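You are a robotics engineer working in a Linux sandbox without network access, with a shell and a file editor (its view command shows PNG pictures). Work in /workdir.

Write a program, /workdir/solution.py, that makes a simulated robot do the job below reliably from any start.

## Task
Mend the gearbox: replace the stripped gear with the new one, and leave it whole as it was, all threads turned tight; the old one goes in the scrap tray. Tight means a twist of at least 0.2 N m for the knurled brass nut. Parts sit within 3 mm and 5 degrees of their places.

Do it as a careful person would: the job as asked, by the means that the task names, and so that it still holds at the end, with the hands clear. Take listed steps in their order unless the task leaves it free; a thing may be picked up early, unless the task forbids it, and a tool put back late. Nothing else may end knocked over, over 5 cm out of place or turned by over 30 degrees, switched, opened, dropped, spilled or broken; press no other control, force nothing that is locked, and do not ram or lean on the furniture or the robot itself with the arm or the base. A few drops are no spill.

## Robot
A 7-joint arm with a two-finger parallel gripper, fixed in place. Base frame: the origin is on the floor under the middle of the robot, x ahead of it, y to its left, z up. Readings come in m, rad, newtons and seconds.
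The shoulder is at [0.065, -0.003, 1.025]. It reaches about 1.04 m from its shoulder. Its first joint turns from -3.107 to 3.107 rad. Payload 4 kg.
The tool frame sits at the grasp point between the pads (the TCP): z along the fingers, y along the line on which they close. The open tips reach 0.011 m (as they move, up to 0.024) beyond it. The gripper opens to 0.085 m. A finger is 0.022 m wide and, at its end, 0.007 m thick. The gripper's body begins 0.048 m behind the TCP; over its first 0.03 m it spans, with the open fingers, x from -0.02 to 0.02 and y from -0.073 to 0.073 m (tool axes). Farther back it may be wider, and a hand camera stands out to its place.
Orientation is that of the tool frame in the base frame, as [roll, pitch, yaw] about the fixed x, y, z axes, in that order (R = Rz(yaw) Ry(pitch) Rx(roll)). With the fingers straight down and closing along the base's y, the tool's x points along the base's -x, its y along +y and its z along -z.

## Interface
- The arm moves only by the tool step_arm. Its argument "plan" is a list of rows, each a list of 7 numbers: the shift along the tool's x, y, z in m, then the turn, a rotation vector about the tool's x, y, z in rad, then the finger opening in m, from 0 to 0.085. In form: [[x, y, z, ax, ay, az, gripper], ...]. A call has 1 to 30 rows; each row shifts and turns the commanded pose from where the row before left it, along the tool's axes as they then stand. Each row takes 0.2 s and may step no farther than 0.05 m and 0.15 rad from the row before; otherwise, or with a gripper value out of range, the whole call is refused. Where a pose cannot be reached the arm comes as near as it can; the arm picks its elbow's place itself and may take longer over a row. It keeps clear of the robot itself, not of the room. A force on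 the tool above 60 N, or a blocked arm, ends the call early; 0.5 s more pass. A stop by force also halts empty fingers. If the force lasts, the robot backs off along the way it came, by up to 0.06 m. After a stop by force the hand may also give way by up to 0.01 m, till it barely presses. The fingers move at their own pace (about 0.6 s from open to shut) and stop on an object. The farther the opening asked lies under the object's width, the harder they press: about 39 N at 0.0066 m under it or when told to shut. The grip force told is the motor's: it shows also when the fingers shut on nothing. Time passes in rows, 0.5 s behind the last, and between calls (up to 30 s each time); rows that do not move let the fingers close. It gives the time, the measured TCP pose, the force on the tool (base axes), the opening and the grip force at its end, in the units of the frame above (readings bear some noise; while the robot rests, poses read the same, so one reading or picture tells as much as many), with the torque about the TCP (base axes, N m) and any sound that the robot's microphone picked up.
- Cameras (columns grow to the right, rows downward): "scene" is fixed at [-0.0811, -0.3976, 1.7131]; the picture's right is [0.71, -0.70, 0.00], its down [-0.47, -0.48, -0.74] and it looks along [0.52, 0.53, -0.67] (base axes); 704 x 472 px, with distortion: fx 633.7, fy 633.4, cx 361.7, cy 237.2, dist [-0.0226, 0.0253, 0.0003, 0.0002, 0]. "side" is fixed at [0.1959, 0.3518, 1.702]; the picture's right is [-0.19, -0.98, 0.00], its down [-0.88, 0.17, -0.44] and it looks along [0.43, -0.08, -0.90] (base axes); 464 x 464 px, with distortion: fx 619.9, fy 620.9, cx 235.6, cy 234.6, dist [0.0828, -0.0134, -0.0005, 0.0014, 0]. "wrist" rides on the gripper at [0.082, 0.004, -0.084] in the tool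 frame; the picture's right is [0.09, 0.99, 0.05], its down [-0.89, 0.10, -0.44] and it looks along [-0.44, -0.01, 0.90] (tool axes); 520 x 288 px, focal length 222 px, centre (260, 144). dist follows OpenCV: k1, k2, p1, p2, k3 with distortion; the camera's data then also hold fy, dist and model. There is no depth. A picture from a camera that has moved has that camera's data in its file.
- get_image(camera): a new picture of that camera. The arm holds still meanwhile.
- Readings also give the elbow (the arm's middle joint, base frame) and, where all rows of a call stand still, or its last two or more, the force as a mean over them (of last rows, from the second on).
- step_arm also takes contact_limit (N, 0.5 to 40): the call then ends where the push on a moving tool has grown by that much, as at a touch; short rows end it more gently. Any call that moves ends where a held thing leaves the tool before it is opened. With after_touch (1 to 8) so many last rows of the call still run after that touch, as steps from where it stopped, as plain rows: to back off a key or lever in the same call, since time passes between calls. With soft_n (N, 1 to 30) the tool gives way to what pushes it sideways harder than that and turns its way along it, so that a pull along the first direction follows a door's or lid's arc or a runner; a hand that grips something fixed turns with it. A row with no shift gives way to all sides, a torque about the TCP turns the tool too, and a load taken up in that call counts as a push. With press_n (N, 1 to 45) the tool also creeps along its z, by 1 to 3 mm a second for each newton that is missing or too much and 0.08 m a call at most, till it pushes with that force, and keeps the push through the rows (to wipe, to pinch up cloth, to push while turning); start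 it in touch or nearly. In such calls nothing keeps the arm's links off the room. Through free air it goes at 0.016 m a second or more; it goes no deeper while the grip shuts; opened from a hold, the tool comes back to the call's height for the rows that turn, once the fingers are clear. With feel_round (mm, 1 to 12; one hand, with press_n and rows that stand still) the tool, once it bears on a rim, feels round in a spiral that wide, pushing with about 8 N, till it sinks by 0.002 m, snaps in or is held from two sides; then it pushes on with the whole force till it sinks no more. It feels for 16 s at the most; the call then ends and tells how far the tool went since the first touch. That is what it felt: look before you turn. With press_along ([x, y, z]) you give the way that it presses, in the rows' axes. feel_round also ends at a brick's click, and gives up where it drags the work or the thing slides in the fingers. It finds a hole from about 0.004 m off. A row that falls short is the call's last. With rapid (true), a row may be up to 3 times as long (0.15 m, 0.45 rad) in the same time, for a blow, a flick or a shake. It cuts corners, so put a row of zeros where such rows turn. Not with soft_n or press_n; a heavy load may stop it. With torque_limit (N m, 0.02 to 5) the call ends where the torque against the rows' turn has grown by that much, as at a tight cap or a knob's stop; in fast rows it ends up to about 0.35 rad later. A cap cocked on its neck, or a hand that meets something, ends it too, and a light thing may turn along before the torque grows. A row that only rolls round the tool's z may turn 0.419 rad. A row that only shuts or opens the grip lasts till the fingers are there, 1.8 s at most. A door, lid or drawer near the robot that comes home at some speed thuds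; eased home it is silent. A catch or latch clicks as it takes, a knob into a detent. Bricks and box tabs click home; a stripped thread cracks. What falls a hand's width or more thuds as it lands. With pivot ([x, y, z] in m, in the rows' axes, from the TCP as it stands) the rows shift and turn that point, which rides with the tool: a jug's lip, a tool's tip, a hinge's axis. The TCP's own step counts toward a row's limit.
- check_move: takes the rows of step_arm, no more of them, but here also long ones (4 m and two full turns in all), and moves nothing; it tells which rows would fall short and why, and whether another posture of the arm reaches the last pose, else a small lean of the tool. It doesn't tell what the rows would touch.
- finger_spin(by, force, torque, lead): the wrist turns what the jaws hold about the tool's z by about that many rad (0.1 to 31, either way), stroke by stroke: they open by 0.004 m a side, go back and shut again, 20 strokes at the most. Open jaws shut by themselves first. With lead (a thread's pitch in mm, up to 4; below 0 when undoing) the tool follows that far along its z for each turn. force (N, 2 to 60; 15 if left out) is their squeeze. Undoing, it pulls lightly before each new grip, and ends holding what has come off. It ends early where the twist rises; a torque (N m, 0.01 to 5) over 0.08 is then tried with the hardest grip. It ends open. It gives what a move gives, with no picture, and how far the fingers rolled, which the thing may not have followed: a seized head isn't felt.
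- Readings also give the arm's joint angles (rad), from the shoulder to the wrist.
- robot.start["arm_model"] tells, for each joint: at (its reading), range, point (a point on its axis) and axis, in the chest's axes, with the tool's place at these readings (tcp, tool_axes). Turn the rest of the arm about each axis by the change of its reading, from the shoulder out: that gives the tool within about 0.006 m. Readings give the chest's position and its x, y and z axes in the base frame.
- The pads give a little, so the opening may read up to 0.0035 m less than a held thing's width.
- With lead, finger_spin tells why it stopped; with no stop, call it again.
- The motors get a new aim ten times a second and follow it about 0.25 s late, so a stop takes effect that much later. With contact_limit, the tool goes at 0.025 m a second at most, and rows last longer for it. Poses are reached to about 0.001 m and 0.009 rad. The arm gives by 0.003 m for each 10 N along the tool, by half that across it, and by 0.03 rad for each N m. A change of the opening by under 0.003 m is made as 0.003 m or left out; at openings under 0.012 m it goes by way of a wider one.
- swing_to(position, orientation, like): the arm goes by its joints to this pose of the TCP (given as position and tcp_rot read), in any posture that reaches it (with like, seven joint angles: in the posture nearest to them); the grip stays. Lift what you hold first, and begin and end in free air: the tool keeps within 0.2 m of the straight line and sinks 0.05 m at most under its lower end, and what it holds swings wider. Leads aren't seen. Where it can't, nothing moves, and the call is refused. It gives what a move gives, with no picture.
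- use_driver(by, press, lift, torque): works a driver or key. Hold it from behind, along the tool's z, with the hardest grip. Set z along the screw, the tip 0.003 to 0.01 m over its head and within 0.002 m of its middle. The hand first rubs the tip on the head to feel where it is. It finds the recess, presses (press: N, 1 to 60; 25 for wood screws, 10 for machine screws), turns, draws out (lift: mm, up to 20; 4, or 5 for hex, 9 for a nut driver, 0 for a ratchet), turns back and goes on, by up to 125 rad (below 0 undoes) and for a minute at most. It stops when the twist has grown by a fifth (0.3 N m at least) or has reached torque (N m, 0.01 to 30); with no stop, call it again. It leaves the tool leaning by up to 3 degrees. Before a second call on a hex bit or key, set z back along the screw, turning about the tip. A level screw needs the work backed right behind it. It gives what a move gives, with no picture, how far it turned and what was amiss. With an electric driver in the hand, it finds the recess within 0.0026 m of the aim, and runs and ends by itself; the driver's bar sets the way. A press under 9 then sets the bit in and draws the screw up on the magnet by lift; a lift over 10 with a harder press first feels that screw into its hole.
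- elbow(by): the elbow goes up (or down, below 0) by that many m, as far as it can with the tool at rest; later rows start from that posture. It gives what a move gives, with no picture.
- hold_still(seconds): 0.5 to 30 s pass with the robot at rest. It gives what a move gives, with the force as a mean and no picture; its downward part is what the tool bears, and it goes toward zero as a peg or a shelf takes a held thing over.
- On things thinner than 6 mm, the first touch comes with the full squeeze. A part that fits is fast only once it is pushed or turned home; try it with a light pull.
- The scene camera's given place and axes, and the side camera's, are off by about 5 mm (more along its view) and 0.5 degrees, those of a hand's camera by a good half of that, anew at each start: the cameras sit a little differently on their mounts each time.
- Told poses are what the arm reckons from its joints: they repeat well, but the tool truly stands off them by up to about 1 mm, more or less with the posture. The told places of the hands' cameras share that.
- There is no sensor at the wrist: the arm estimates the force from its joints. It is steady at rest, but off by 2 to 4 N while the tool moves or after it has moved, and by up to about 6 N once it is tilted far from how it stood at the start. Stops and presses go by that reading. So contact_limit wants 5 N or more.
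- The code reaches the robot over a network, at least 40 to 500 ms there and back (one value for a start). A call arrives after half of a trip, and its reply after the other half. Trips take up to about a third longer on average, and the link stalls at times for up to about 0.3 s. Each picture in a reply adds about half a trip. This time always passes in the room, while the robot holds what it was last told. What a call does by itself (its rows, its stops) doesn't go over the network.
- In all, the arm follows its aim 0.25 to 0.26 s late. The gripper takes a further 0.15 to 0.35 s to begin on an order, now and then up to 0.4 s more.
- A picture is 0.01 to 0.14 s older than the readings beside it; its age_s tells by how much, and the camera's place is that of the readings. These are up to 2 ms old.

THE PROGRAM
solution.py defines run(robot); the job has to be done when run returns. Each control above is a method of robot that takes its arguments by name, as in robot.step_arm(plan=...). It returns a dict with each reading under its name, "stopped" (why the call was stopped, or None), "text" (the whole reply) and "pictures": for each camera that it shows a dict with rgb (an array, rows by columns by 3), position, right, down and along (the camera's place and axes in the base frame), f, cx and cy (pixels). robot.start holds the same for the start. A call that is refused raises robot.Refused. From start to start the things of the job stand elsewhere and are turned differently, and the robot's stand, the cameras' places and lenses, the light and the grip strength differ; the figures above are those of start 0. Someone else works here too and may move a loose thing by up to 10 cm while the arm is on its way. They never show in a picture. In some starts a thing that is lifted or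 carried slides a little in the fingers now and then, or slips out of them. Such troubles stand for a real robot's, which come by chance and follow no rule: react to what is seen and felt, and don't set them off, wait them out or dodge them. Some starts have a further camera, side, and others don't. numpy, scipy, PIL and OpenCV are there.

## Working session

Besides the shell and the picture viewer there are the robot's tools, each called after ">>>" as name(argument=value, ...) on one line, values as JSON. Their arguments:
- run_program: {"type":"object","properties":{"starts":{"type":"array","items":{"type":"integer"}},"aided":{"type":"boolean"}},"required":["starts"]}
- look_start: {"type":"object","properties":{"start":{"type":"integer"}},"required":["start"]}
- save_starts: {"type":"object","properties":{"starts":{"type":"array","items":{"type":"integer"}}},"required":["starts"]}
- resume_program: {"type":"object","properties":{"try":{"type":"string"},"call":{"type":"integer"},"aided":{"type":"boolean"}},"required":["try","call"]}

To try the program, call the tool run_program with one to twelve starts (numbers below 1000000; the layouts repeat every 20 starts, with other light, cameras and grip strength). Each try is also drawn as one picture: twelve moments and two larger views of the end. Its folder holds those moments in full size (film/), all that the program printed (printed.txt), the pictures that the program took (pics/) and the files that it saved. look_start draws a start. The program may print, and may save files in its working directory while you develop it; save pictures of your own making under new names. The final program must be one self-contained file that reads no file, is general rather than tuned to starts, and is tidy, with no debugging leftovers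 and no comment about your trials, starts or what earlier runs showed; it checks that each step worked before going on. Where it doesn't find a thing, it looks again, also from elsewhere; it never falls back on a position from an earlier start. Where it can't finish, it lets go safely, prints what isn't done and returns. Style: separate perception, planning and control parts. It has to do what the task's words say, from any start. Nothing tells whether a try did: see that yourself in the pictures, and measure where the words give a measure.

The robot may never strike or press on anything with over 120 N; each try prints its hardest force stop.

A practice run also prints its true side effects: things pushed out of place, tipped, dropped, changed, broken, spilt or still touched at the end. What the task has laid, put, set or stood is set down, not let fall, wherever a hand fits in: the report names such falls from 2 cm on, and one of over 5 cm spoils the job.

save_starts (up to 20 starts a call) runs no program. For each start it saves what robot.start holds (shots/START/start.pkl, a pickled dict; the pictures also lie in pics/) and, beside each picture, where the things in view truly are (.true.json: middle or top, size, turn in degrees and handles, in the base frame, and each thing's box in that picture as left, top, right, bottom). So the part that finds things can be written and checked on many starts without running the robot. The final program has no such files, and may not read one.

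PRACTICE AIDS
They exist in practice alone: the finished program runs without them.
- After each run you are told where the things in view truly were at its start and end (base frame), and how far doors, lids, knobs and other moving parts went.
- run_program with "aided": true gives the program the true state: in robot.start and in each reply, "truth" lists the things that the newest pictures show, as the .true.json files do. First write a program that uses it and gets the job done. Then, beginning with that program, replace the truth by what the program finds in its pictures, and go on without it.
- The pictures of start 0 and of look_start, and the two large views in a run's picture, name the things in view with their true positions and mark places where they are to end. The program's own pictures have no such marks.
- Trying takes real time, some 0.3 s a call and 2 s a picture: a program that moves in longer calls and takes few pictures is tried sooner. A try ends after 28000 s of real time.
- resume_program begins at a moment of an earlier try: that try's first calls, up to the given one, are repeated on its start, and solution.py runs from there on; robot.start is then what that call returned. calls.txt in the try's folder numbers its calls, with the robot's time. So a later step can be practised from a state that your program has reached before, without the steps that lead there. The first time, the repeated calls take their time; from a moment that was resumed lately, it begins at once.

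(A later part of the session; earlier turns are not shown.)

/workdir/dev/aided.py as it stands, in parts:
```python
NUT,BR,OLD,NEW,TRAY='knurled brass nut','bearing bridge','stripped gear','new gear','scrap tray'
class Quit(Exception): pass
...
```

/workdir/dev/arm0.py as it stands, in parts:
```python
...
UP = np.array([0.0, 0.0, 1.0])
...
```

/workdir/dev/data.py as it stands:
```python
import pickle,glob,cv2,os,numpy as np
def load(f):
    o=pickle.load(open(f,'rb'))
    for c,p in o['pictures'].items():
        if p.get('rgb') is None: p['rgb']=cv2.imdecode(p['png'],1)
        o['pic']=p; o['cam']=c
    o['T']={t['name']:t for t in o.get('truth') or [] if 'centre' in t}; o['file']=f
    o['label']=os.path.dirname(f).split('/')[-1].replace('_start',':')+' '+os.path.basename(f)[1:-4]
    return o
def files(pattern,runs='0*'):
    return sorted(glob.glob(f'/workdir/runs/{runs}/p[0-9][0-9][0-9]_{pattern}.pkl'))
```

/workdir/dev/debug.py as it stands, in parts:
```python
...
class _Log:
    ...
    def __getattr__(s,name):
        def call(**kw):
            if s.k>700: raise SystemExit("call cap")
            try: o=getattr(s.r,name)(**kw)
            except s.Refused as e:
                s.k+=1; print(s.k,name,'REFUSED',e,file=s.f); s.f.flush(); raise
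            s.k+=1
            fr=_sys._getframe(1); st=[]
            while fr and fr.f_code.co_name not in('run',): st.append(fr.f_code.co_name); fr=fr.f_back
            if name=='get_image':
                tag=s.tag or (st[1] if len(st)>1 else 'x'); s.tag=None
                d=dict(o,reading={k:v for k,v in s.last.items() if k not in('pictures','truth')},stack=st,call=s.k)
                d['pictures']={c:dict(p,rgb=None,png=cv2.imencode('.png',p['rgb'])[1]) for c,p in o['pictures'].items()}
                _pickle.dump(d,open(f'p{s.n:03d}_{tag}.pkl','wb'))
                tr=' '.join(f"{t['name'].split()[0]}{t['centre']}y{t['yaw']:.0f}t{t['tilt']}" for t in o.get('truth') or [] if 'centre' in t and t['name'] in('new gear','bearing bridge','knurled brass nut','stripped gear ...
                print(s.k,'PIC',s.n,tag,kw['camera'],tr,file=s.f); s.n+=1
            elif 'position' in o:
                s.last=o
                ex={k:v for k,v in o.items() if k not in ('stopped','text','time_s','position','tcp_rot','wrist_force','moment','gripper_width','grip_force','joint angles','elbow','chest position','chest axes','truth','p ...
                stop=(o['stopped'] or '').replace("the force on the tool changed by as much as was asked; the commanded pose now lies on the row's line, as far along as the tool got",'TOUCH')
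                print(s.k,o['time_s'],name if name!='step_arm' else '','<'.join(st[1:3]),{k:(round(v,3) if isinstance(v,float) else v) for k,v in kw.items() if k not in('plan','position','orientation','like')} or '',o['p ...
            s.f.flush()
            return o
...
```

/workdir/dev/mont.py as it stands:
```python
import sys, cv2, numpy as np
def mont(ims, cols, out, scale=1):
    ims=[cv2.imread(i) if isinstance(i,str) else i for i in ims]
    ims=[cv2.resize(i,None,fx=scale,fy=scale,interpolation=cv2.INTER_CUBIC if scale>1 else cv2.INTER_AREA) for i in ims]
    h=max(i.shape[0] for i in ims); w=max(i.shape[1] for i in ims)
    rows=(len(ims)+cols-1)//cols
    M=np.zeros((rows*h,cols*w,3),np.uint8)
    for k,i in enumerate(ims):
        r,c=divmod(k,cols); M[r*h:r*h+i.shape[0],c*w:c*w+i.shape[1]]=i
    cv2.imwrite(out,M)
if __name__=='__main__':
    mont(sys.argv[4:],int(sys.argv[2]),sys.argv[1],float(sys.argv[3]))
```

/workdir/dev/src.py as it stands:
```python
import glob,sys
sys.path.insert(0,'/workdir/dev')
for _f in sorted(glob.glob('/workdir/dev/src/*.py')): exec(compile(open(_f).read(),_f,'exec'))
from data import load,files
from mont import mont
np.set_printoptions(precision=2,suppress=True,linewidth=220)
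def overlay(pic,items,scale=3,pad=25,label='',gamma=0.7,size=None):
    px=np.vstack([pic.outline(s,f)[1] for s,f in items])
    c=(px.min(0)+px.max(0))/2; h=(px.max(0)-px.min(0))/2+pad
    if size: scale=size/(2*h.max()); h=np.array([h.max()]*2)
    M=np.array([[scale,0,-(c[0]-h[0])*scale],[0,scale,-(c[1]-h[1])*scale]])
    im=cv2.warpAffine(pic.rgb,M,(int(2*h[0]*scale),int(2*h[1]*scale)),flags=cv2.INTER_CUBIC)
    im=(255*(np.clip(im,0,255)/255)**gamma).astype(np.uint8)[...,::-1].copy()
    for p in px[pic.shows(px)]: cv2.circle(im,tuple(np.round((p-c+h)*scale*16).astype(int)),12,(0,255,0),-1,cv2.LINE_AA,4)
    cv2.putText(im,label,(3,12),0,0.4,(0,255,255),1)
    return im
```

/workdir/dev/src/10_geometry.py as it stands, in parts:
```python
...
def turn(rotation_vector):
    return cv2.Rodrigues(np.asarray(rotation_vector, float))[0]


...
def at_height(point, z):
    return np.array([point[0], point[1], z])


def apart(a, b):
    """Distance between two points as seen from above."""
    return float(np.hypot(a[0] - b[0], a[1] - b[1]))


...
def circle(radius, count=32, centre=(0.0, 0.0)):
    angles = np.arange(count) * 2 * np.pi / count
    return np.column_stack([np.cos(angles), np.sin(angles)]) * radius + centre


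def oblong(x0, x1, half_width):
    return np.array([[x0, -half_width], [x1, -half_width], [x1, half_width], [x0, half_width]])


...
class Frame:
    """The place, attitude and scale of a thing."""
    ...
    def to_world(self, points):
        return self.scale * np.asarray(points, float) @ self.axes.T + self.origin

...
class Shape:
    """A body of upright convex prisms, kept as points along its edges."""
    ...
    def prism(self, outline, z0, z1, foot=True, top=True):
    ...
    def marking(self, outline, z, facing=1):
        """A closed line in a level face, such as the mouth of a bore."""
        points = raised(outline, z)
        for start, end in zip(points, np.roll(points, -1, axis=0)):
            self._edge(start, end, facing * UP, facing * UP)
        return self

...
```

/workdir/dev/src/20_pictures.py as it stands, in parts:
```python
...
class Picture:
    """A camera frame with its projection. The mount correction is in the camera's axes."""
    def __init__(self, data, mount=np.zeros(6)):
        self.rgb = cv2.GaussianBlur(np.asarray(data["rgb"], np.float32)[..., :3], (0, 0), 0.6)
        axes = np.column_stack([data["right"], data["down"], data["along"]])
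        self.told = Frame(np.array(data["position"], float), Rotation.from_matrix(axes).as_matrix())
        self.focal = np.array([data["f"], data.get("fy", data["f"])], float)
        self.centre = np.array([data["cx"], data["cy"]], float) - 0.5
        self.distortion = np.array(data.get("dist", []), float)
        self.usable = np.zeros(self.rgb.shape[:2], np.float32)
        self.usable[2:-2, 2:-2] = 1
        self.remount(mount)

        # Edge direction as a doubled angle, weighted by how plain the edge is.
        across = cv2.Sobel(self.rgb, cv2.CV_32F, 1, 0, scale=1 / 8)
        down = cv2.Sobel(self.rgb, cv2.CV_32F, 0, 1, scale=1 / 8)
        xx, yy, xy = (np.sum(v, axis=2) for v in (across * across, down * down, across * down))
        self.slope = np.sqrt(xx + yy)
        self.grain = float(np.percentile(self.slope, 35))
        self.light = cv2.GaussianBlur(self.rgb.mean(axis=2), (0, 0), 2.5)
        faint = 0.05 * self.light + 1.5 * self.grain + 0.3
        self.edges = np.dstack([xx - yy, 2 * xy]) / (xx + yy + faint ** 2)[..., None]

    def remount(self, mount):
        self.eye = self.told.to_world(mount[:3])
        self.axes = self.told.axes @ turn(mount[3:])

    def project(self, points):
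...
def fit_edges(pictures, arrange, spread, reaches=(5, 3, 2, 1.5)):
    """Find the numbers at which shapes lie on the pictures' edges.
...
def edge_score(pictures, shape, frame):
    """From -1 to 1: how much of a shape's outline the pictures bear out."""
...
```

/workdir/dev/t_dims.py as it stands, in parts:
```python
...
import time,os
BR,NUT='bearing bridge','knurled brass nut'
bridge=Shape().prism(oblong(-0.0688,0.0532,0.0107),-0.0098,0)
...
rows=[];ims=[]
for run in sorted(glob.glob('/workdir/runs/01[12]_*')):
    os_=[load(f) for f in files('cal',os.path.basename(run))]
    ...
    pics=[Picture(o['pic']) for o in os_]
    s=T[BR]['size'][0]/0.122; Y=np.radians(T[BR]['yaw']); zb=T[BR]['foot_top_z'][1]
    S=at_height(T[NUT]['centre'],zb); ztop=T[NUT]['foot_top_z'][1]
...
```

View /workdir/view/a.png

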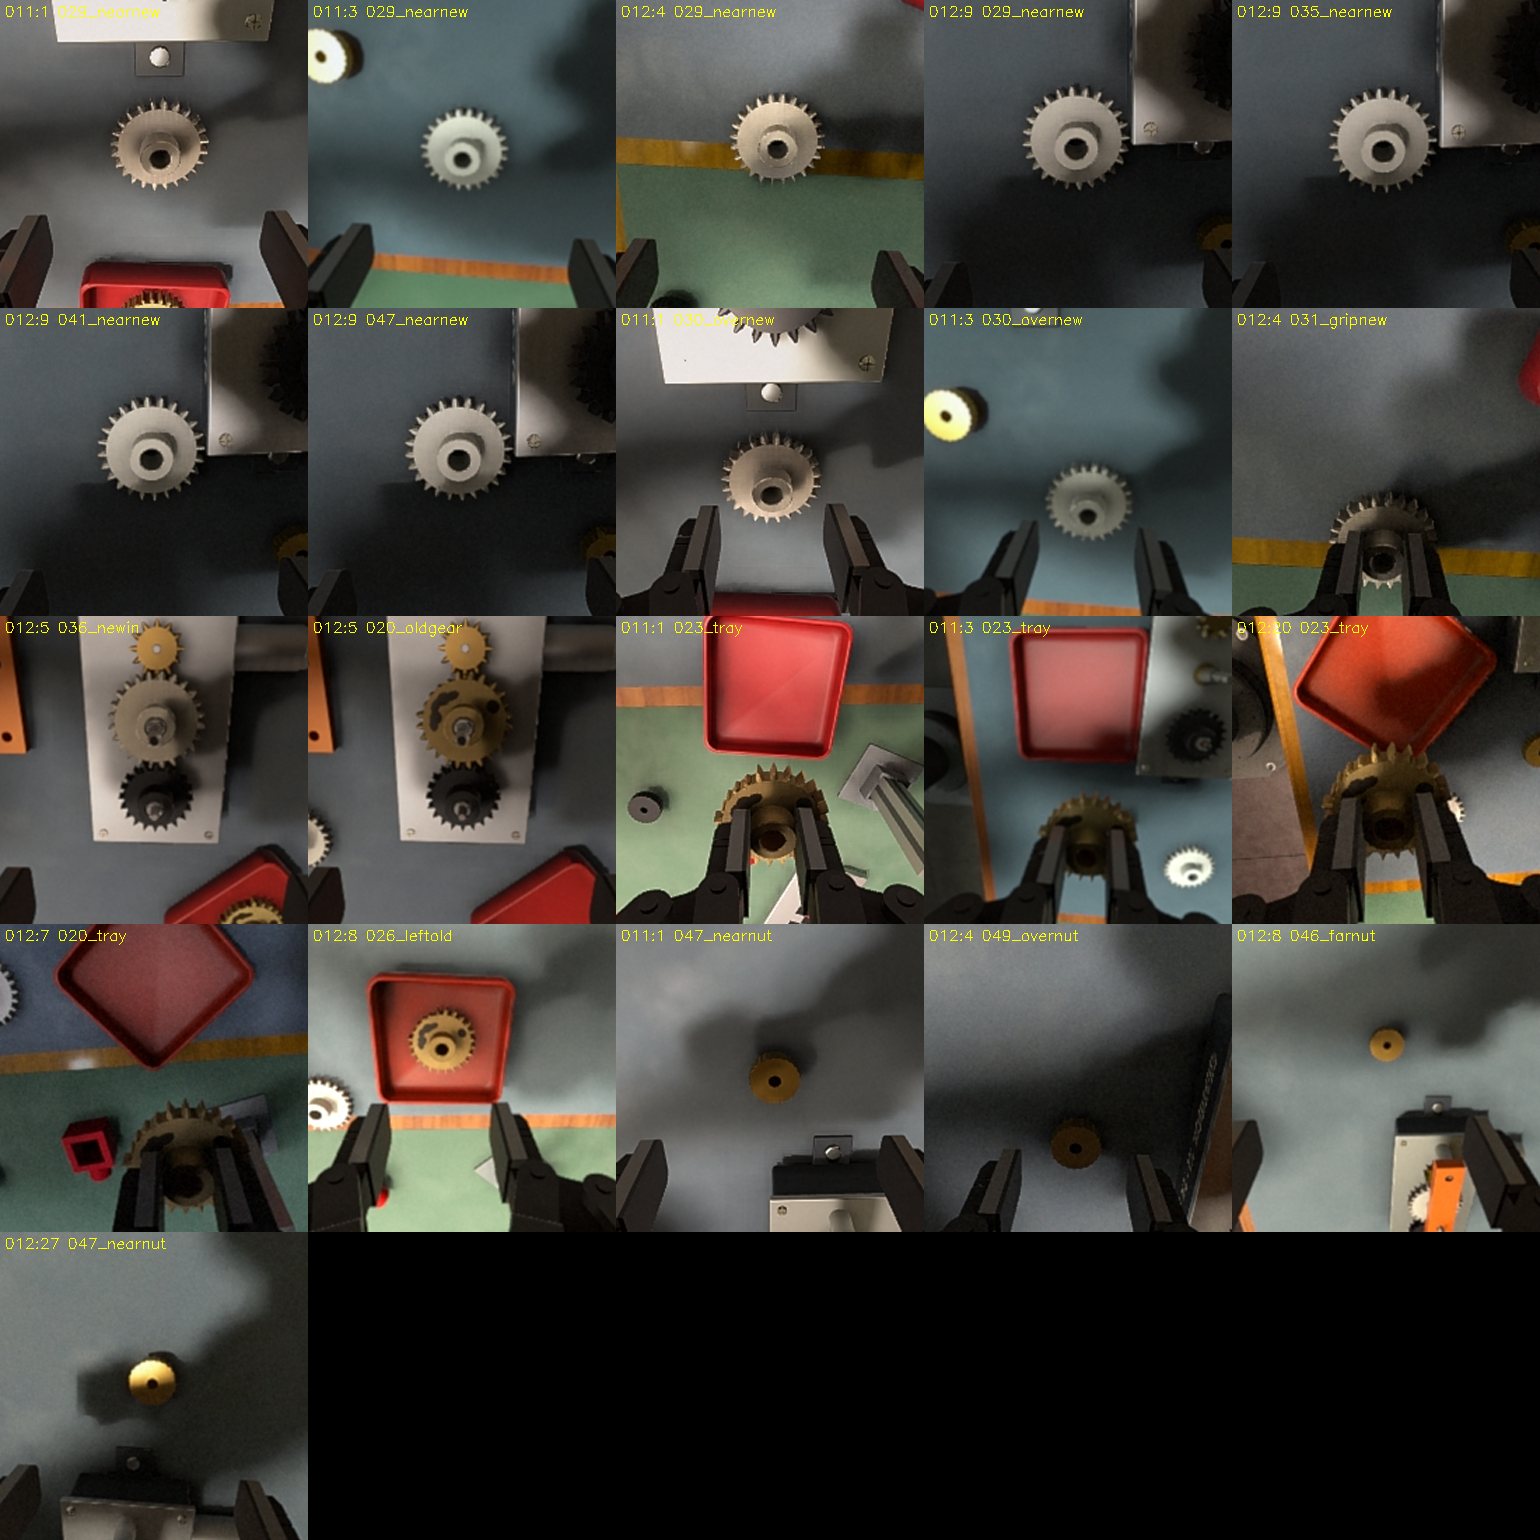

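```bash
cd /workdir/dev && cat > t_zoom.py <<'EOF'
from src import *
ims=[]
def crop(run,tag,name,k=0,half=45,g=0.7):
    o=load(files(tag,run)[k]); p=Picture(o['pic']); c=p.project(np.array(o['T'][name]['centre']))
    im=cv2.getRectSubPix(o['pic']['rgb'],(2*half,2*half),(round(c[0])+.5,round(c[1])+.5))[...,::-1]
    im=cv2.resize((255*(im/255.)**g).astype('uint8'),(400,400),interpolation=cv2.INTER_CUBIC); cv2.putText(im,o['label'],(3,14),0,.5,(0,255,255)); ims.append(im); print(o['label'],{k:o['T'][name][k] for k in('size','yaw','tilt')})
crop('012_start4','overnew','new gear'); crop('012_start5','heldnew','new gear',0,60); crop('012_start5','heldold','stripped gear',0,60); crop('012_start8','oldgear','stripped gear')
crop('012_start7','downnut','knurled brass nut',0,30,.5); crop('012_start8','heldnut','knurled brass nut',0,35); crop('012_start8','nearbridge','bearing bridge',0,90); crop('012_start4','tray','scrap tray',0,70)
mont(ims,4,'/workdir/view/a.png')
EOF
python3 t_zoom.py
```

```text
012:4 030_overnew {'size': [0.047, 0.047, 0.019], 'yaw': 67.0, 'tilt': 0}
012:5 032_heldnew {'size': [0.048, 0.048, 0.02], 'yaw': 123.0, 'tilt': 0}
012:5 022_heldold {'size': [0.048, 0.048, 0.02], 'yaw': -93.0, 'tilt': 0}
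012:8 020_oldgear {'size': [0.048, 0.048, 0.02], 'yaw': -92.0, 'tilt': 0}Traceback (most recent call last):
  File "/workdir/dev/t_zoom.py", line 8, in <module>
    crop('012_start7','downnut','knurled brass nut',0,30,.5); crop('012_start8','heldnut','knurled brass nut',0,35); crop('012_start8','nearbridge','bearing bridge',0,90); crop('012_start4','tray','scrap tray',0,70)
    ~~~~^^^^^^^^^^^^^^^^^^^^^^^^^^^^^^^^^^^^^^^^^^^^^^^^^^^^
  File "/workdir/dev/t_zoom.py", line 4, in crop
    o=load(files(tag,run)[k]); p=Picture(o['pic']); c=p.project(np.array(o['T'][name]['centre']))
                                                                         ~~~~~~^^^^^^
KeyError: 'knurled brass nut'
```

View /workdir/view/a.png

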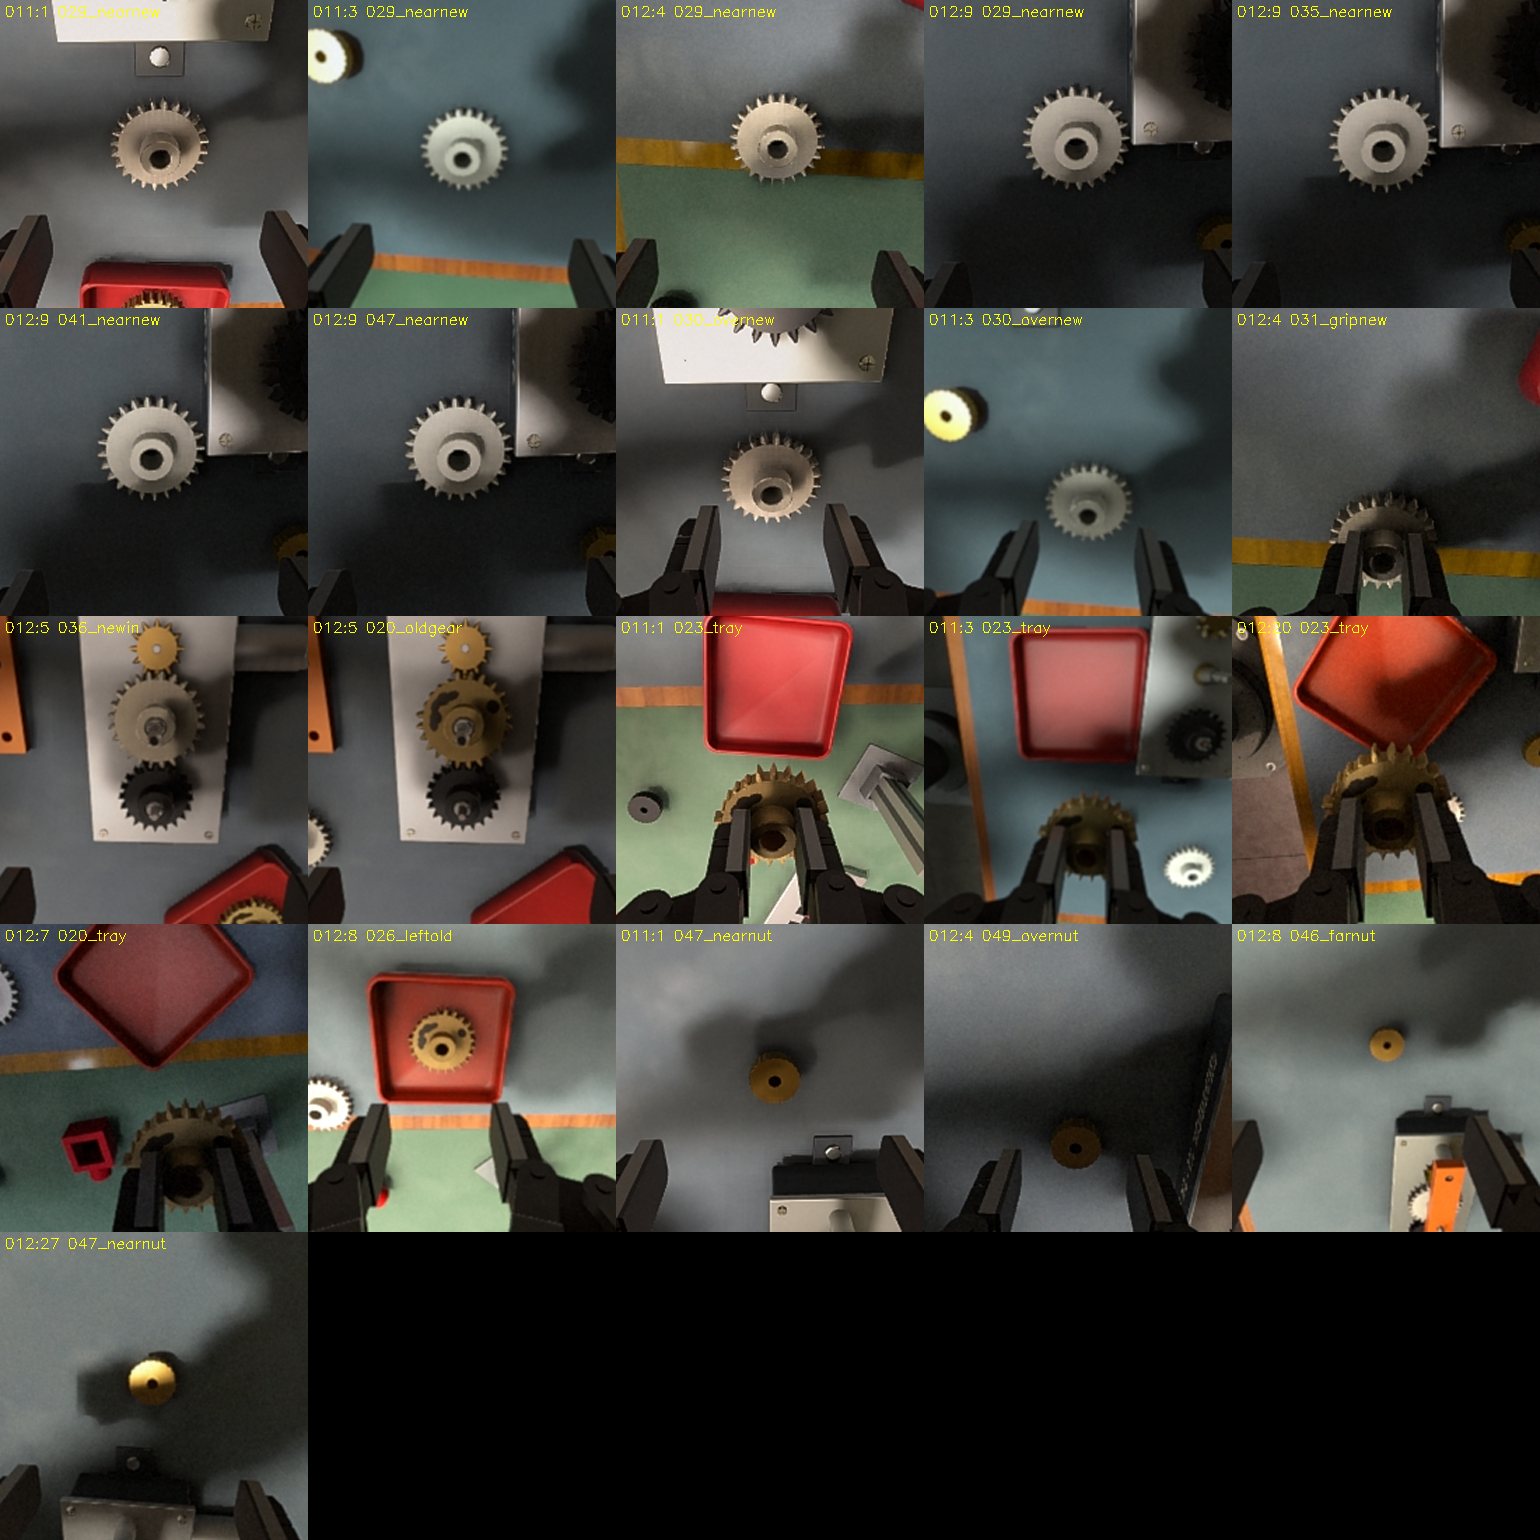

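```bash
cd /workdir/dev && sed -i 's|^import glob,sys|import glob,sys,os\nif os.path.exists("/workdir/view/a.png"): os.remove("/workdir/view/a.png")|' src.py && grep -h "DROPPED" ../runs/012_start7/printed.txt | head -3; sed -n 28,40p ../runs/012_start7/log.txt | cut -c1-220; python3 - <<'EOF'
import re
s=open('t_zoom.py').read()
s=s.replace("c=p.project(np.array(o['T'][name]['centre']))","c=p.project(np.array(o['T'][name]['centre'] if isinstance(name,str) else name))").replace("; print(o['label'],{k:o['T'][name][k] for k in('size','yaw','tilt')})","")
s=s.replace("crop('012_start7','downnut','knurled brass nut',0,30,.5)","crop('012_start5','nearnut','knurled brass nut',0,30,.5)")
open('t_zoom.py','w').write(s)
EOF
python3 t_zoom.py
```

```text
DROPPED knurled brass nut down [0.542 0.458 0.85 ] 0 call 34
DROPPED bearing bridge lift [0.542 0.325 0.803] 0 call 42
DROPPED bearing bridge carry [0.542 0.325 0.803] 0 call 44
28 273.8 swing_to job  [0.5421, 0.3171, 0.8703] [3.14, -0.001, 1.644] F [-0.1, -1.1, -2.6] M 0.01 w 0.0248 47.0  
29 PIC 10 heldnut wrist knurled[0.542, 0.318, 0.85]y-86t0
30 275.9  put<job  [0.5421, 0.4567, 0.8702] [3.141, 0.004, 1.641] F [3.4, -0.8, -1.5] M 0.02 w 0.0248 46.2  
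31 PIC 11 heldnut wrist knurled[0.542, 0.458, 0.85]y-86t0
  # REL carry [ 1.4 -0.  20.2] 0 0.0248
32 277.8  height<put  [0.5423, 0.457, 0.7863] [-3.14, 0.004, 1.643] F [1.0, -0.8, 0.2] M 0.06 w 0.0 37.9  stopped in row 3: the held thing left the tool; the commanded pose is now the measured one
33 281.0  height<put {'contact_limit': 6} [0.5426, 0.457, 0.7698] [-3.14, 0.004, 1.643] F [0.3, 0.3, 1.4] M 0.05 w 0.0152 0.0  stopped in row 12: TOUCH
34 PIC 12 downnut wrist 
  # REL down [  0.7  -0.7 -80.2] 0 0.0152
35 283.3  job  [0.5415, 0.3171, 0.8696] [-3.14, 0.005, 1.637] F [0.6, 1.1, -1.5] M 0.11 w 0.0851 0.0  
36 PIC 13 stud wrist 
37 285.1  height<job  [0.5415, 0.317, 0.8424] [-3.14, 0.004, 1.639] F [1.0, -0.7, -0.9] M 0.08 w 0.0453 0.1  
38 286.7  height<job {'contact_limit': 8} [0.5413, 0.3171, 0.8223] [-3.14, 0.004, 1.639] F [0.4, -0.2, 1.7] M 0.06 w 0.0453 0.0  
```

View /workdir/view/a.png

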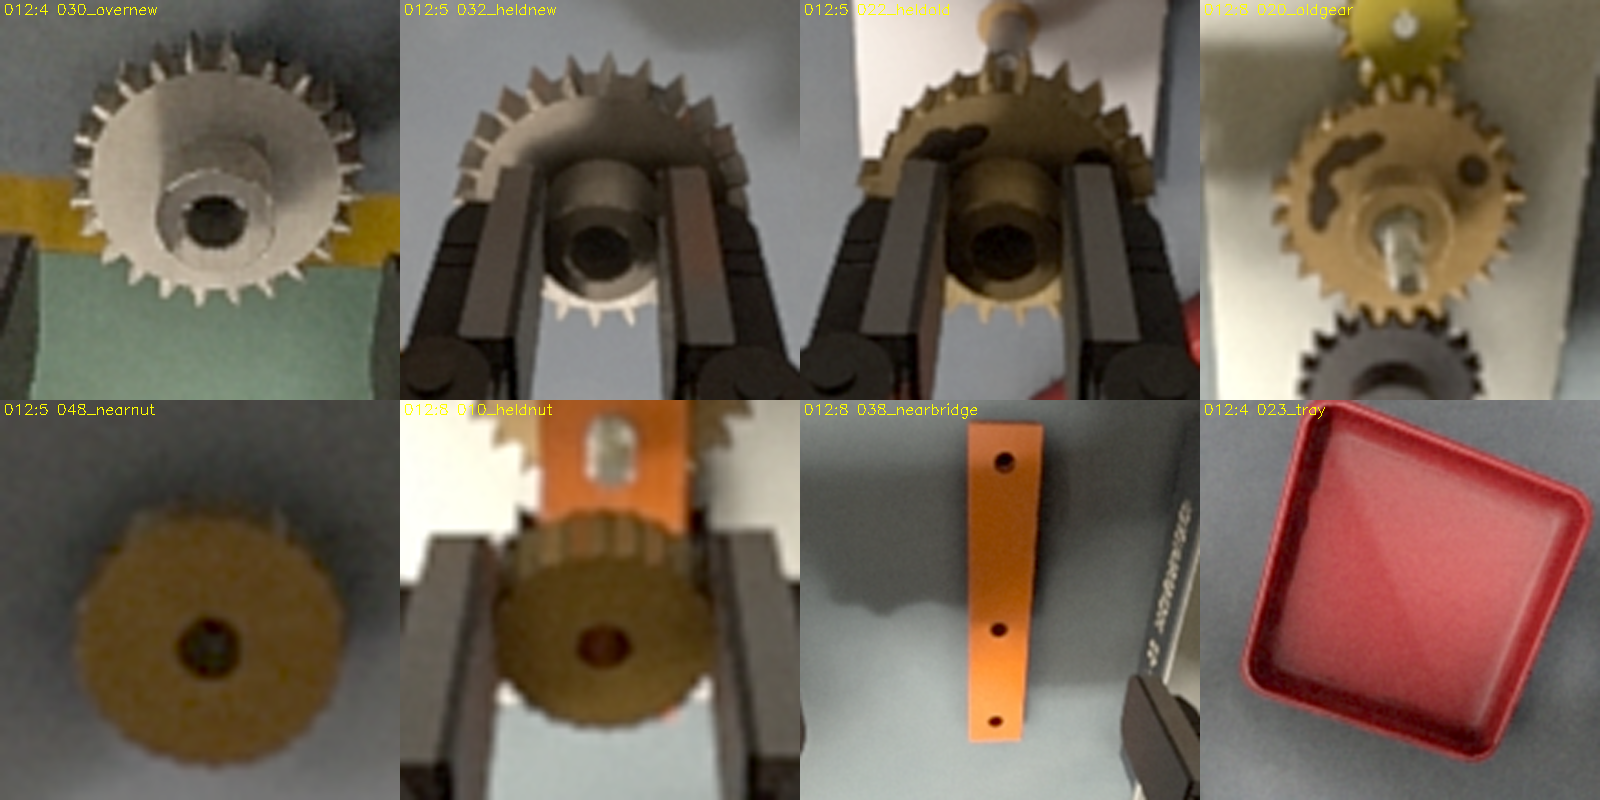

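```bash
cd /workdir/dev && cat > t_cal.py <<'EOF'
from src import *
import pickle
BR,NUT='bearing bridge','knurled brass nut'
bridge=Shape().prism(oblong(-0.0686,0.0534,0.0105),-0.010,0).marking(circle(0.0034,12,(0.0429,0)),0).marking(circle(0.0034,12,(-0.0581,0)),0).marking(oblong(-0.0713,0.0771,0.0387),-0.0322)
nut=Shape().prism(circle(0.01225),-0.0091,0).marking(circle(0.0031,12),0)
out={}
for run in sorted(glob.glob('/workdir/runs/01[12]_*')):
    r=os.path.basename(run); os_=[load(f) for f in files('cal',r)]
    T={}
    for o in [load(f) for f in files('survey',r)+files('scene',r)[:1]]+os_: T.update(o['T'])
    pics=[Picture(o['pic']) for o in os_]
    s=T[BR]['size'][0]/0.122; Y=np.radians(T[BR]['yaw']); zb=T[BR]['foot_top_z'][1]
    ztop=load(files('touch',r)[0])['reading']['position'][2]-0.0241
    S=at_height(T[NUT]['centre'],zb)
    def arrange(n):
        for p in pics: p.remount(n[:6])
        F=Frame(S+n[6:9],turn((Y+n[9])*UP),s*(1+n[10]))
        return [(bridge,F),(nut,replace(F,origin=at_height(F.origin,ztop)))]
    n=fit_edges(pics,arrange,[.003]*3+[.006]*3+[.003]*3+[.02,.02],(7,5,3,2,1.5)); F=arrange(n)[0][1]
    out[r]=dict(mount=n[:6],S=F.origin,Y=F.yaw,s=F.scale,T=T)
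    print(r,'dS',n[6:9]*1e3,'s %.3f'%F.scale,'nut top %.1f'%((ztop-F.origin[2])/F.scale*1e3),'table',[round((T[k]['foot_top_z'][0]-F.origin[2])/F.scale*1e3,1) for k in('new gear','scrap tray','stripped gear') if k in T],'tray',np.array(T['scrap tray']['size'])/F.scale*1e3,'r tray %.2f new %.2f'%tuple(apart(T[k]['centre'],[0.06,0]) if k in T else 0 for k in('scrap tray','new gear')))
pickle.dump(out,open('cal.pkl','wb'))
disc=Shape().prism(circle(0.0205,40),-0.010,0,foot=False); hub=Shape().prism(circle(0.0095,24),-0.01,0,foot=False); bore=Shape(0.002).marking(circle(0.0049,16),0)
rows=[];ims=[]
for r,c in out.items():
    fs=files('farnew',r)[-1:]+files('nearnew',r)[-1:]+files('overnew',r)[-1:]
    if len(fs)<3: continue
    os_=[load(f) for f in fs]; pics=[Picture(o['pic'],c['mount']) for o in os_]; t=os_[-1]['T']['new gear']
    def arrange(n):
        F=Frame(at_height(t['centre'],c['S'][2]-0.063*c['s'])+[n[0],n[1],0],np.eye(3),c['s'])
        sub=lambda z,k: Frame(F.to_world([0,0,z]),np.diag([1+k,1+k,1]),F.scale)
        return [(disc,sub(0.01+n[2],n[3])),(hub,sub(0.02+n[4],n[5])),(bore,sub(0.02+n[4],n[6]))]
    n=fit_edges(pics,arrange,[.003,.003,.003,.1,.003,.1,.1],(3,2,2,1.5)); it=arrange(n)
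    print(r,n[:2]*1e3,np.array([10+n[2]*1e3,20.5*(1+n[3]),20+n[4]*1e3,9.5*(1+n[5]),4.9*(1+n[6])]),np.array([edge_score(pics,*i) for i in it]))
EOF
python3 t_cal.py
```

```text
011_start1 dS [ 0.23 -0.04 -0.15] s 1.031 nut top 14.8 table [np.float64(-61.9), np.float64(-61.9), np.float64(-29.9)] tray [94.08 94.08 21.34] r tray 0.56 new 0.58
011_start2 dS [ 0.07  0.76 -0.56] s 1.013 nut top 14.7 table [np.float64(-62.7), np.float64(-62.7), np.float64(-31.0)] tray [94.81 94.81 21.73] r tray 0.59 new 0.41
011_start3 dS [ 0.18 -0.39 -1.04] s 0.988 nut top 15.9 table [np.float64(-61.7), np.float64(-61.7), np.float64(-30.3)] tray [101.17 101.17  21.24] r tray 0.59 new 0.63
012_start20 dS [ 0.52 -0.09 -0.54] s 0.997 nut top 16.3 table [np.float64(-62.6), np.float64(-62.6), np.float64(-30.6)] tray [96.28 96.28 22.06] r tray 0.44 new 0.43
012_start27 dS [ 0.03  0.15 -0.16] s 0.990 nut top 14.7 table [np.float64(-62.4), np.float64(-62.4), np.float64(-31.1)] tray [93.91 93.91 21.2 ] r tray 0.53 new 0.41
012_start28 dS [-0.09  0.6   0.1 ] s 0.980 nut top 14.6 table [np.float64(-62.4), np.float64(-62.4), np.float64(-30.7)] tray [94.91 94.91 22.45] r tray 0.64 new 0.54
012_start29 dS [-0.28 -0.54 -0.65] s 1.009 nut top 15.8 table [np.float64(-61.8), np.float64(-61.8), np.float64(-30.1)] tray [98.16 98.16 21.81] r tray 0.66 new 0.47
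012_start4 dS [ 0.03  0.59 -0.21] s 0.954 nut top 15.1 table [np.float64(-62.6), np.float64(-62.6), np.float64(-31.2)] tray [99.55 99.55 23.05] r tray 0.62 new 0.51
012_start5 dS [-0.33 -0.05 -0.35] s 0.969 nut top 14.5 table [np.float64(-62.6), np.float64(-62.6), np.float64(-30.6)] tray [100.14 100.14  22.71] r tray 0.69 new 0.51
012_start6 dS [0.37 1.19 0.71] s 0.990 nut top 15.4 table [np.float64(-63.3), np.float64(-63.3), np.float64(-31.0)] tray [93.91 93.91 21.21] r tray 0.64 new 0.75
012_start7 dS [-0.2   0.33 -0.59] s 0.992 nut top 14.7 table [np.float64(-61.9), np.float64(-61.9), np.float64(-30.6)] tray [93.72 93.72 21.16] r tray 0.53 new 0.41
012_start8 dS [-0.01 -0.35 -1.27] s 0.976 nut top 14.5 table [np.float64(-61.2), np.float64(-61.2), np.float64(-29.4)] tray [95.24 95.24 22.53] r tray 0.64 new 0.54
012_start9 dS [ 0.17 -1.01 -0.62] s 1.004 nut top 15.8 table [np.float64(-62.1), np.float64(-62.1), np.float64(-30.2)] tray [98.56 98.56 21.9 ] r tray 0.66 new 0.47
011_start1 [0.33 1.66] [11.25 20.9  22.19  9.59  5.02] [0.32 0.54 0.94]
011_start2 [0.71 0.09] [ 8.71 21.24 20.17  9.43  5.07] [0.46 0.61 0.95]
011_start3 [-0.32 -0.06] [ 8.56 21.5  19.56  9.51  4.73] [0.52 0.6  0.96]
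012_start20 [ 0.35 -0.66] [ 8.5  21.26 19.68  9.67  5.03] [0.42 0.52 0.94]
012_start27 [-0.04 -0.3 ] [ 8.97 21.34 20.06  9.53  4.86] [0.46 0.4  0.95]
012_start28 [0.82 0.21] [ 9.46 21.2  20.67  9.3   4.94] [0.44 0.52 0.95]
012_start29 [ 0.21 -0.43] [ 9.74 21.2  20.75  9.58  5.05] [0.39 0.78 0.93]
012_start4 [-0.05 -0.1 ] [ 8.76 21.25 19.93  9.51  5.01] [0.44 0.57 0.94]
012_start5 [-0.31 -0.59] [ 8.58 21.29 19.66  9.76  4.98] [0.36 0.55 0.94]
012_start6 [0.5  0.16] [ 8.24 21.31 19.59  9.67  5.04] [0.43 0.57 0.95]
012_start8 [-0.85 -0.06] [ 9.95 21.2  21.16  9.36  4.77] [0.46 0.41 0.96]
012_start9 [ 0.46 -0.68] [ 9.52 21.19 20.63  9.48  5.01] [0.44 0.69 0.96]
```

```bash
cd /workdir/dev
cat > t_mask.py <<'EOF'
from src import *
import pickle
cal=pickle.load(open('cal.pkl','rb'))
def disc(r): return cv2.getStructuringElement(cv2.MORPH_ELLIPSE,(2*r+1,2*r+1))
ims=[]
for r,tag,k in [('011_start1','survey',1),('011_start1','farnew',0),('011_start3','survey',1),('011_start3','farbridge',0),('012_start4','survey',1),('012_start4','farnut',0),('012_start6','survey',1),('012_start7','survey',1),('012_start7','survey',0),('012_start9','survey',1),('012_start27','farnut',0),('012_start28','survey',1)]:
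    o=load(files(tag,r)[k]); p=Picture(o['pic'],cal[r]['mount'])
    fine=cv2.GaussianBlur(p.rgb,(0,0),0.9); coarse=cv2.GaussianBlur(p.rgb,(0,0),2.0)
    d=np.linalg.norm(fine-coarse,axis=2); g=np.percentile(d,40)
    rough=(d>0.015*p.light+2.5*g).astype(np.uint8)
    n,lab,st,_=cv2.connectedComponentsWithStats(rough); rough=(rough&(st[lab,4]>=8)).astype(np.uint8)
    smooth=1-cv2.morphologyEx(rough,cv2.MORPH_CLOSE,disc(4))
    lab,n=ndimage.label(smooth); wide=ndimage.maximum(cv2.distanceTransform(np.pad(smooth,1),cv2.DIST_L2,3)[1:-1,1:-1],lab,np.arange(n+1))
    bare=(wide[lab]>13)
    im=(255*(p.rgb/255)**0.7).astype(np.uint8)[...,::-1].copy()
    im[~bare]=im[~bare]*0.6+np.array([0,0,100]); im[(smooth>0)&~bare]+=np.array([100,0,0],np.uint8)
    cv2.putText(im,o['label']+' g%.2f'%g,(3,14),0,.5,(0,255,255)); ims.append(im)
mont(ims,3,'/workdir/view/a.png')
EOF
python3 t_mask.py
```

```text
(no output)
```

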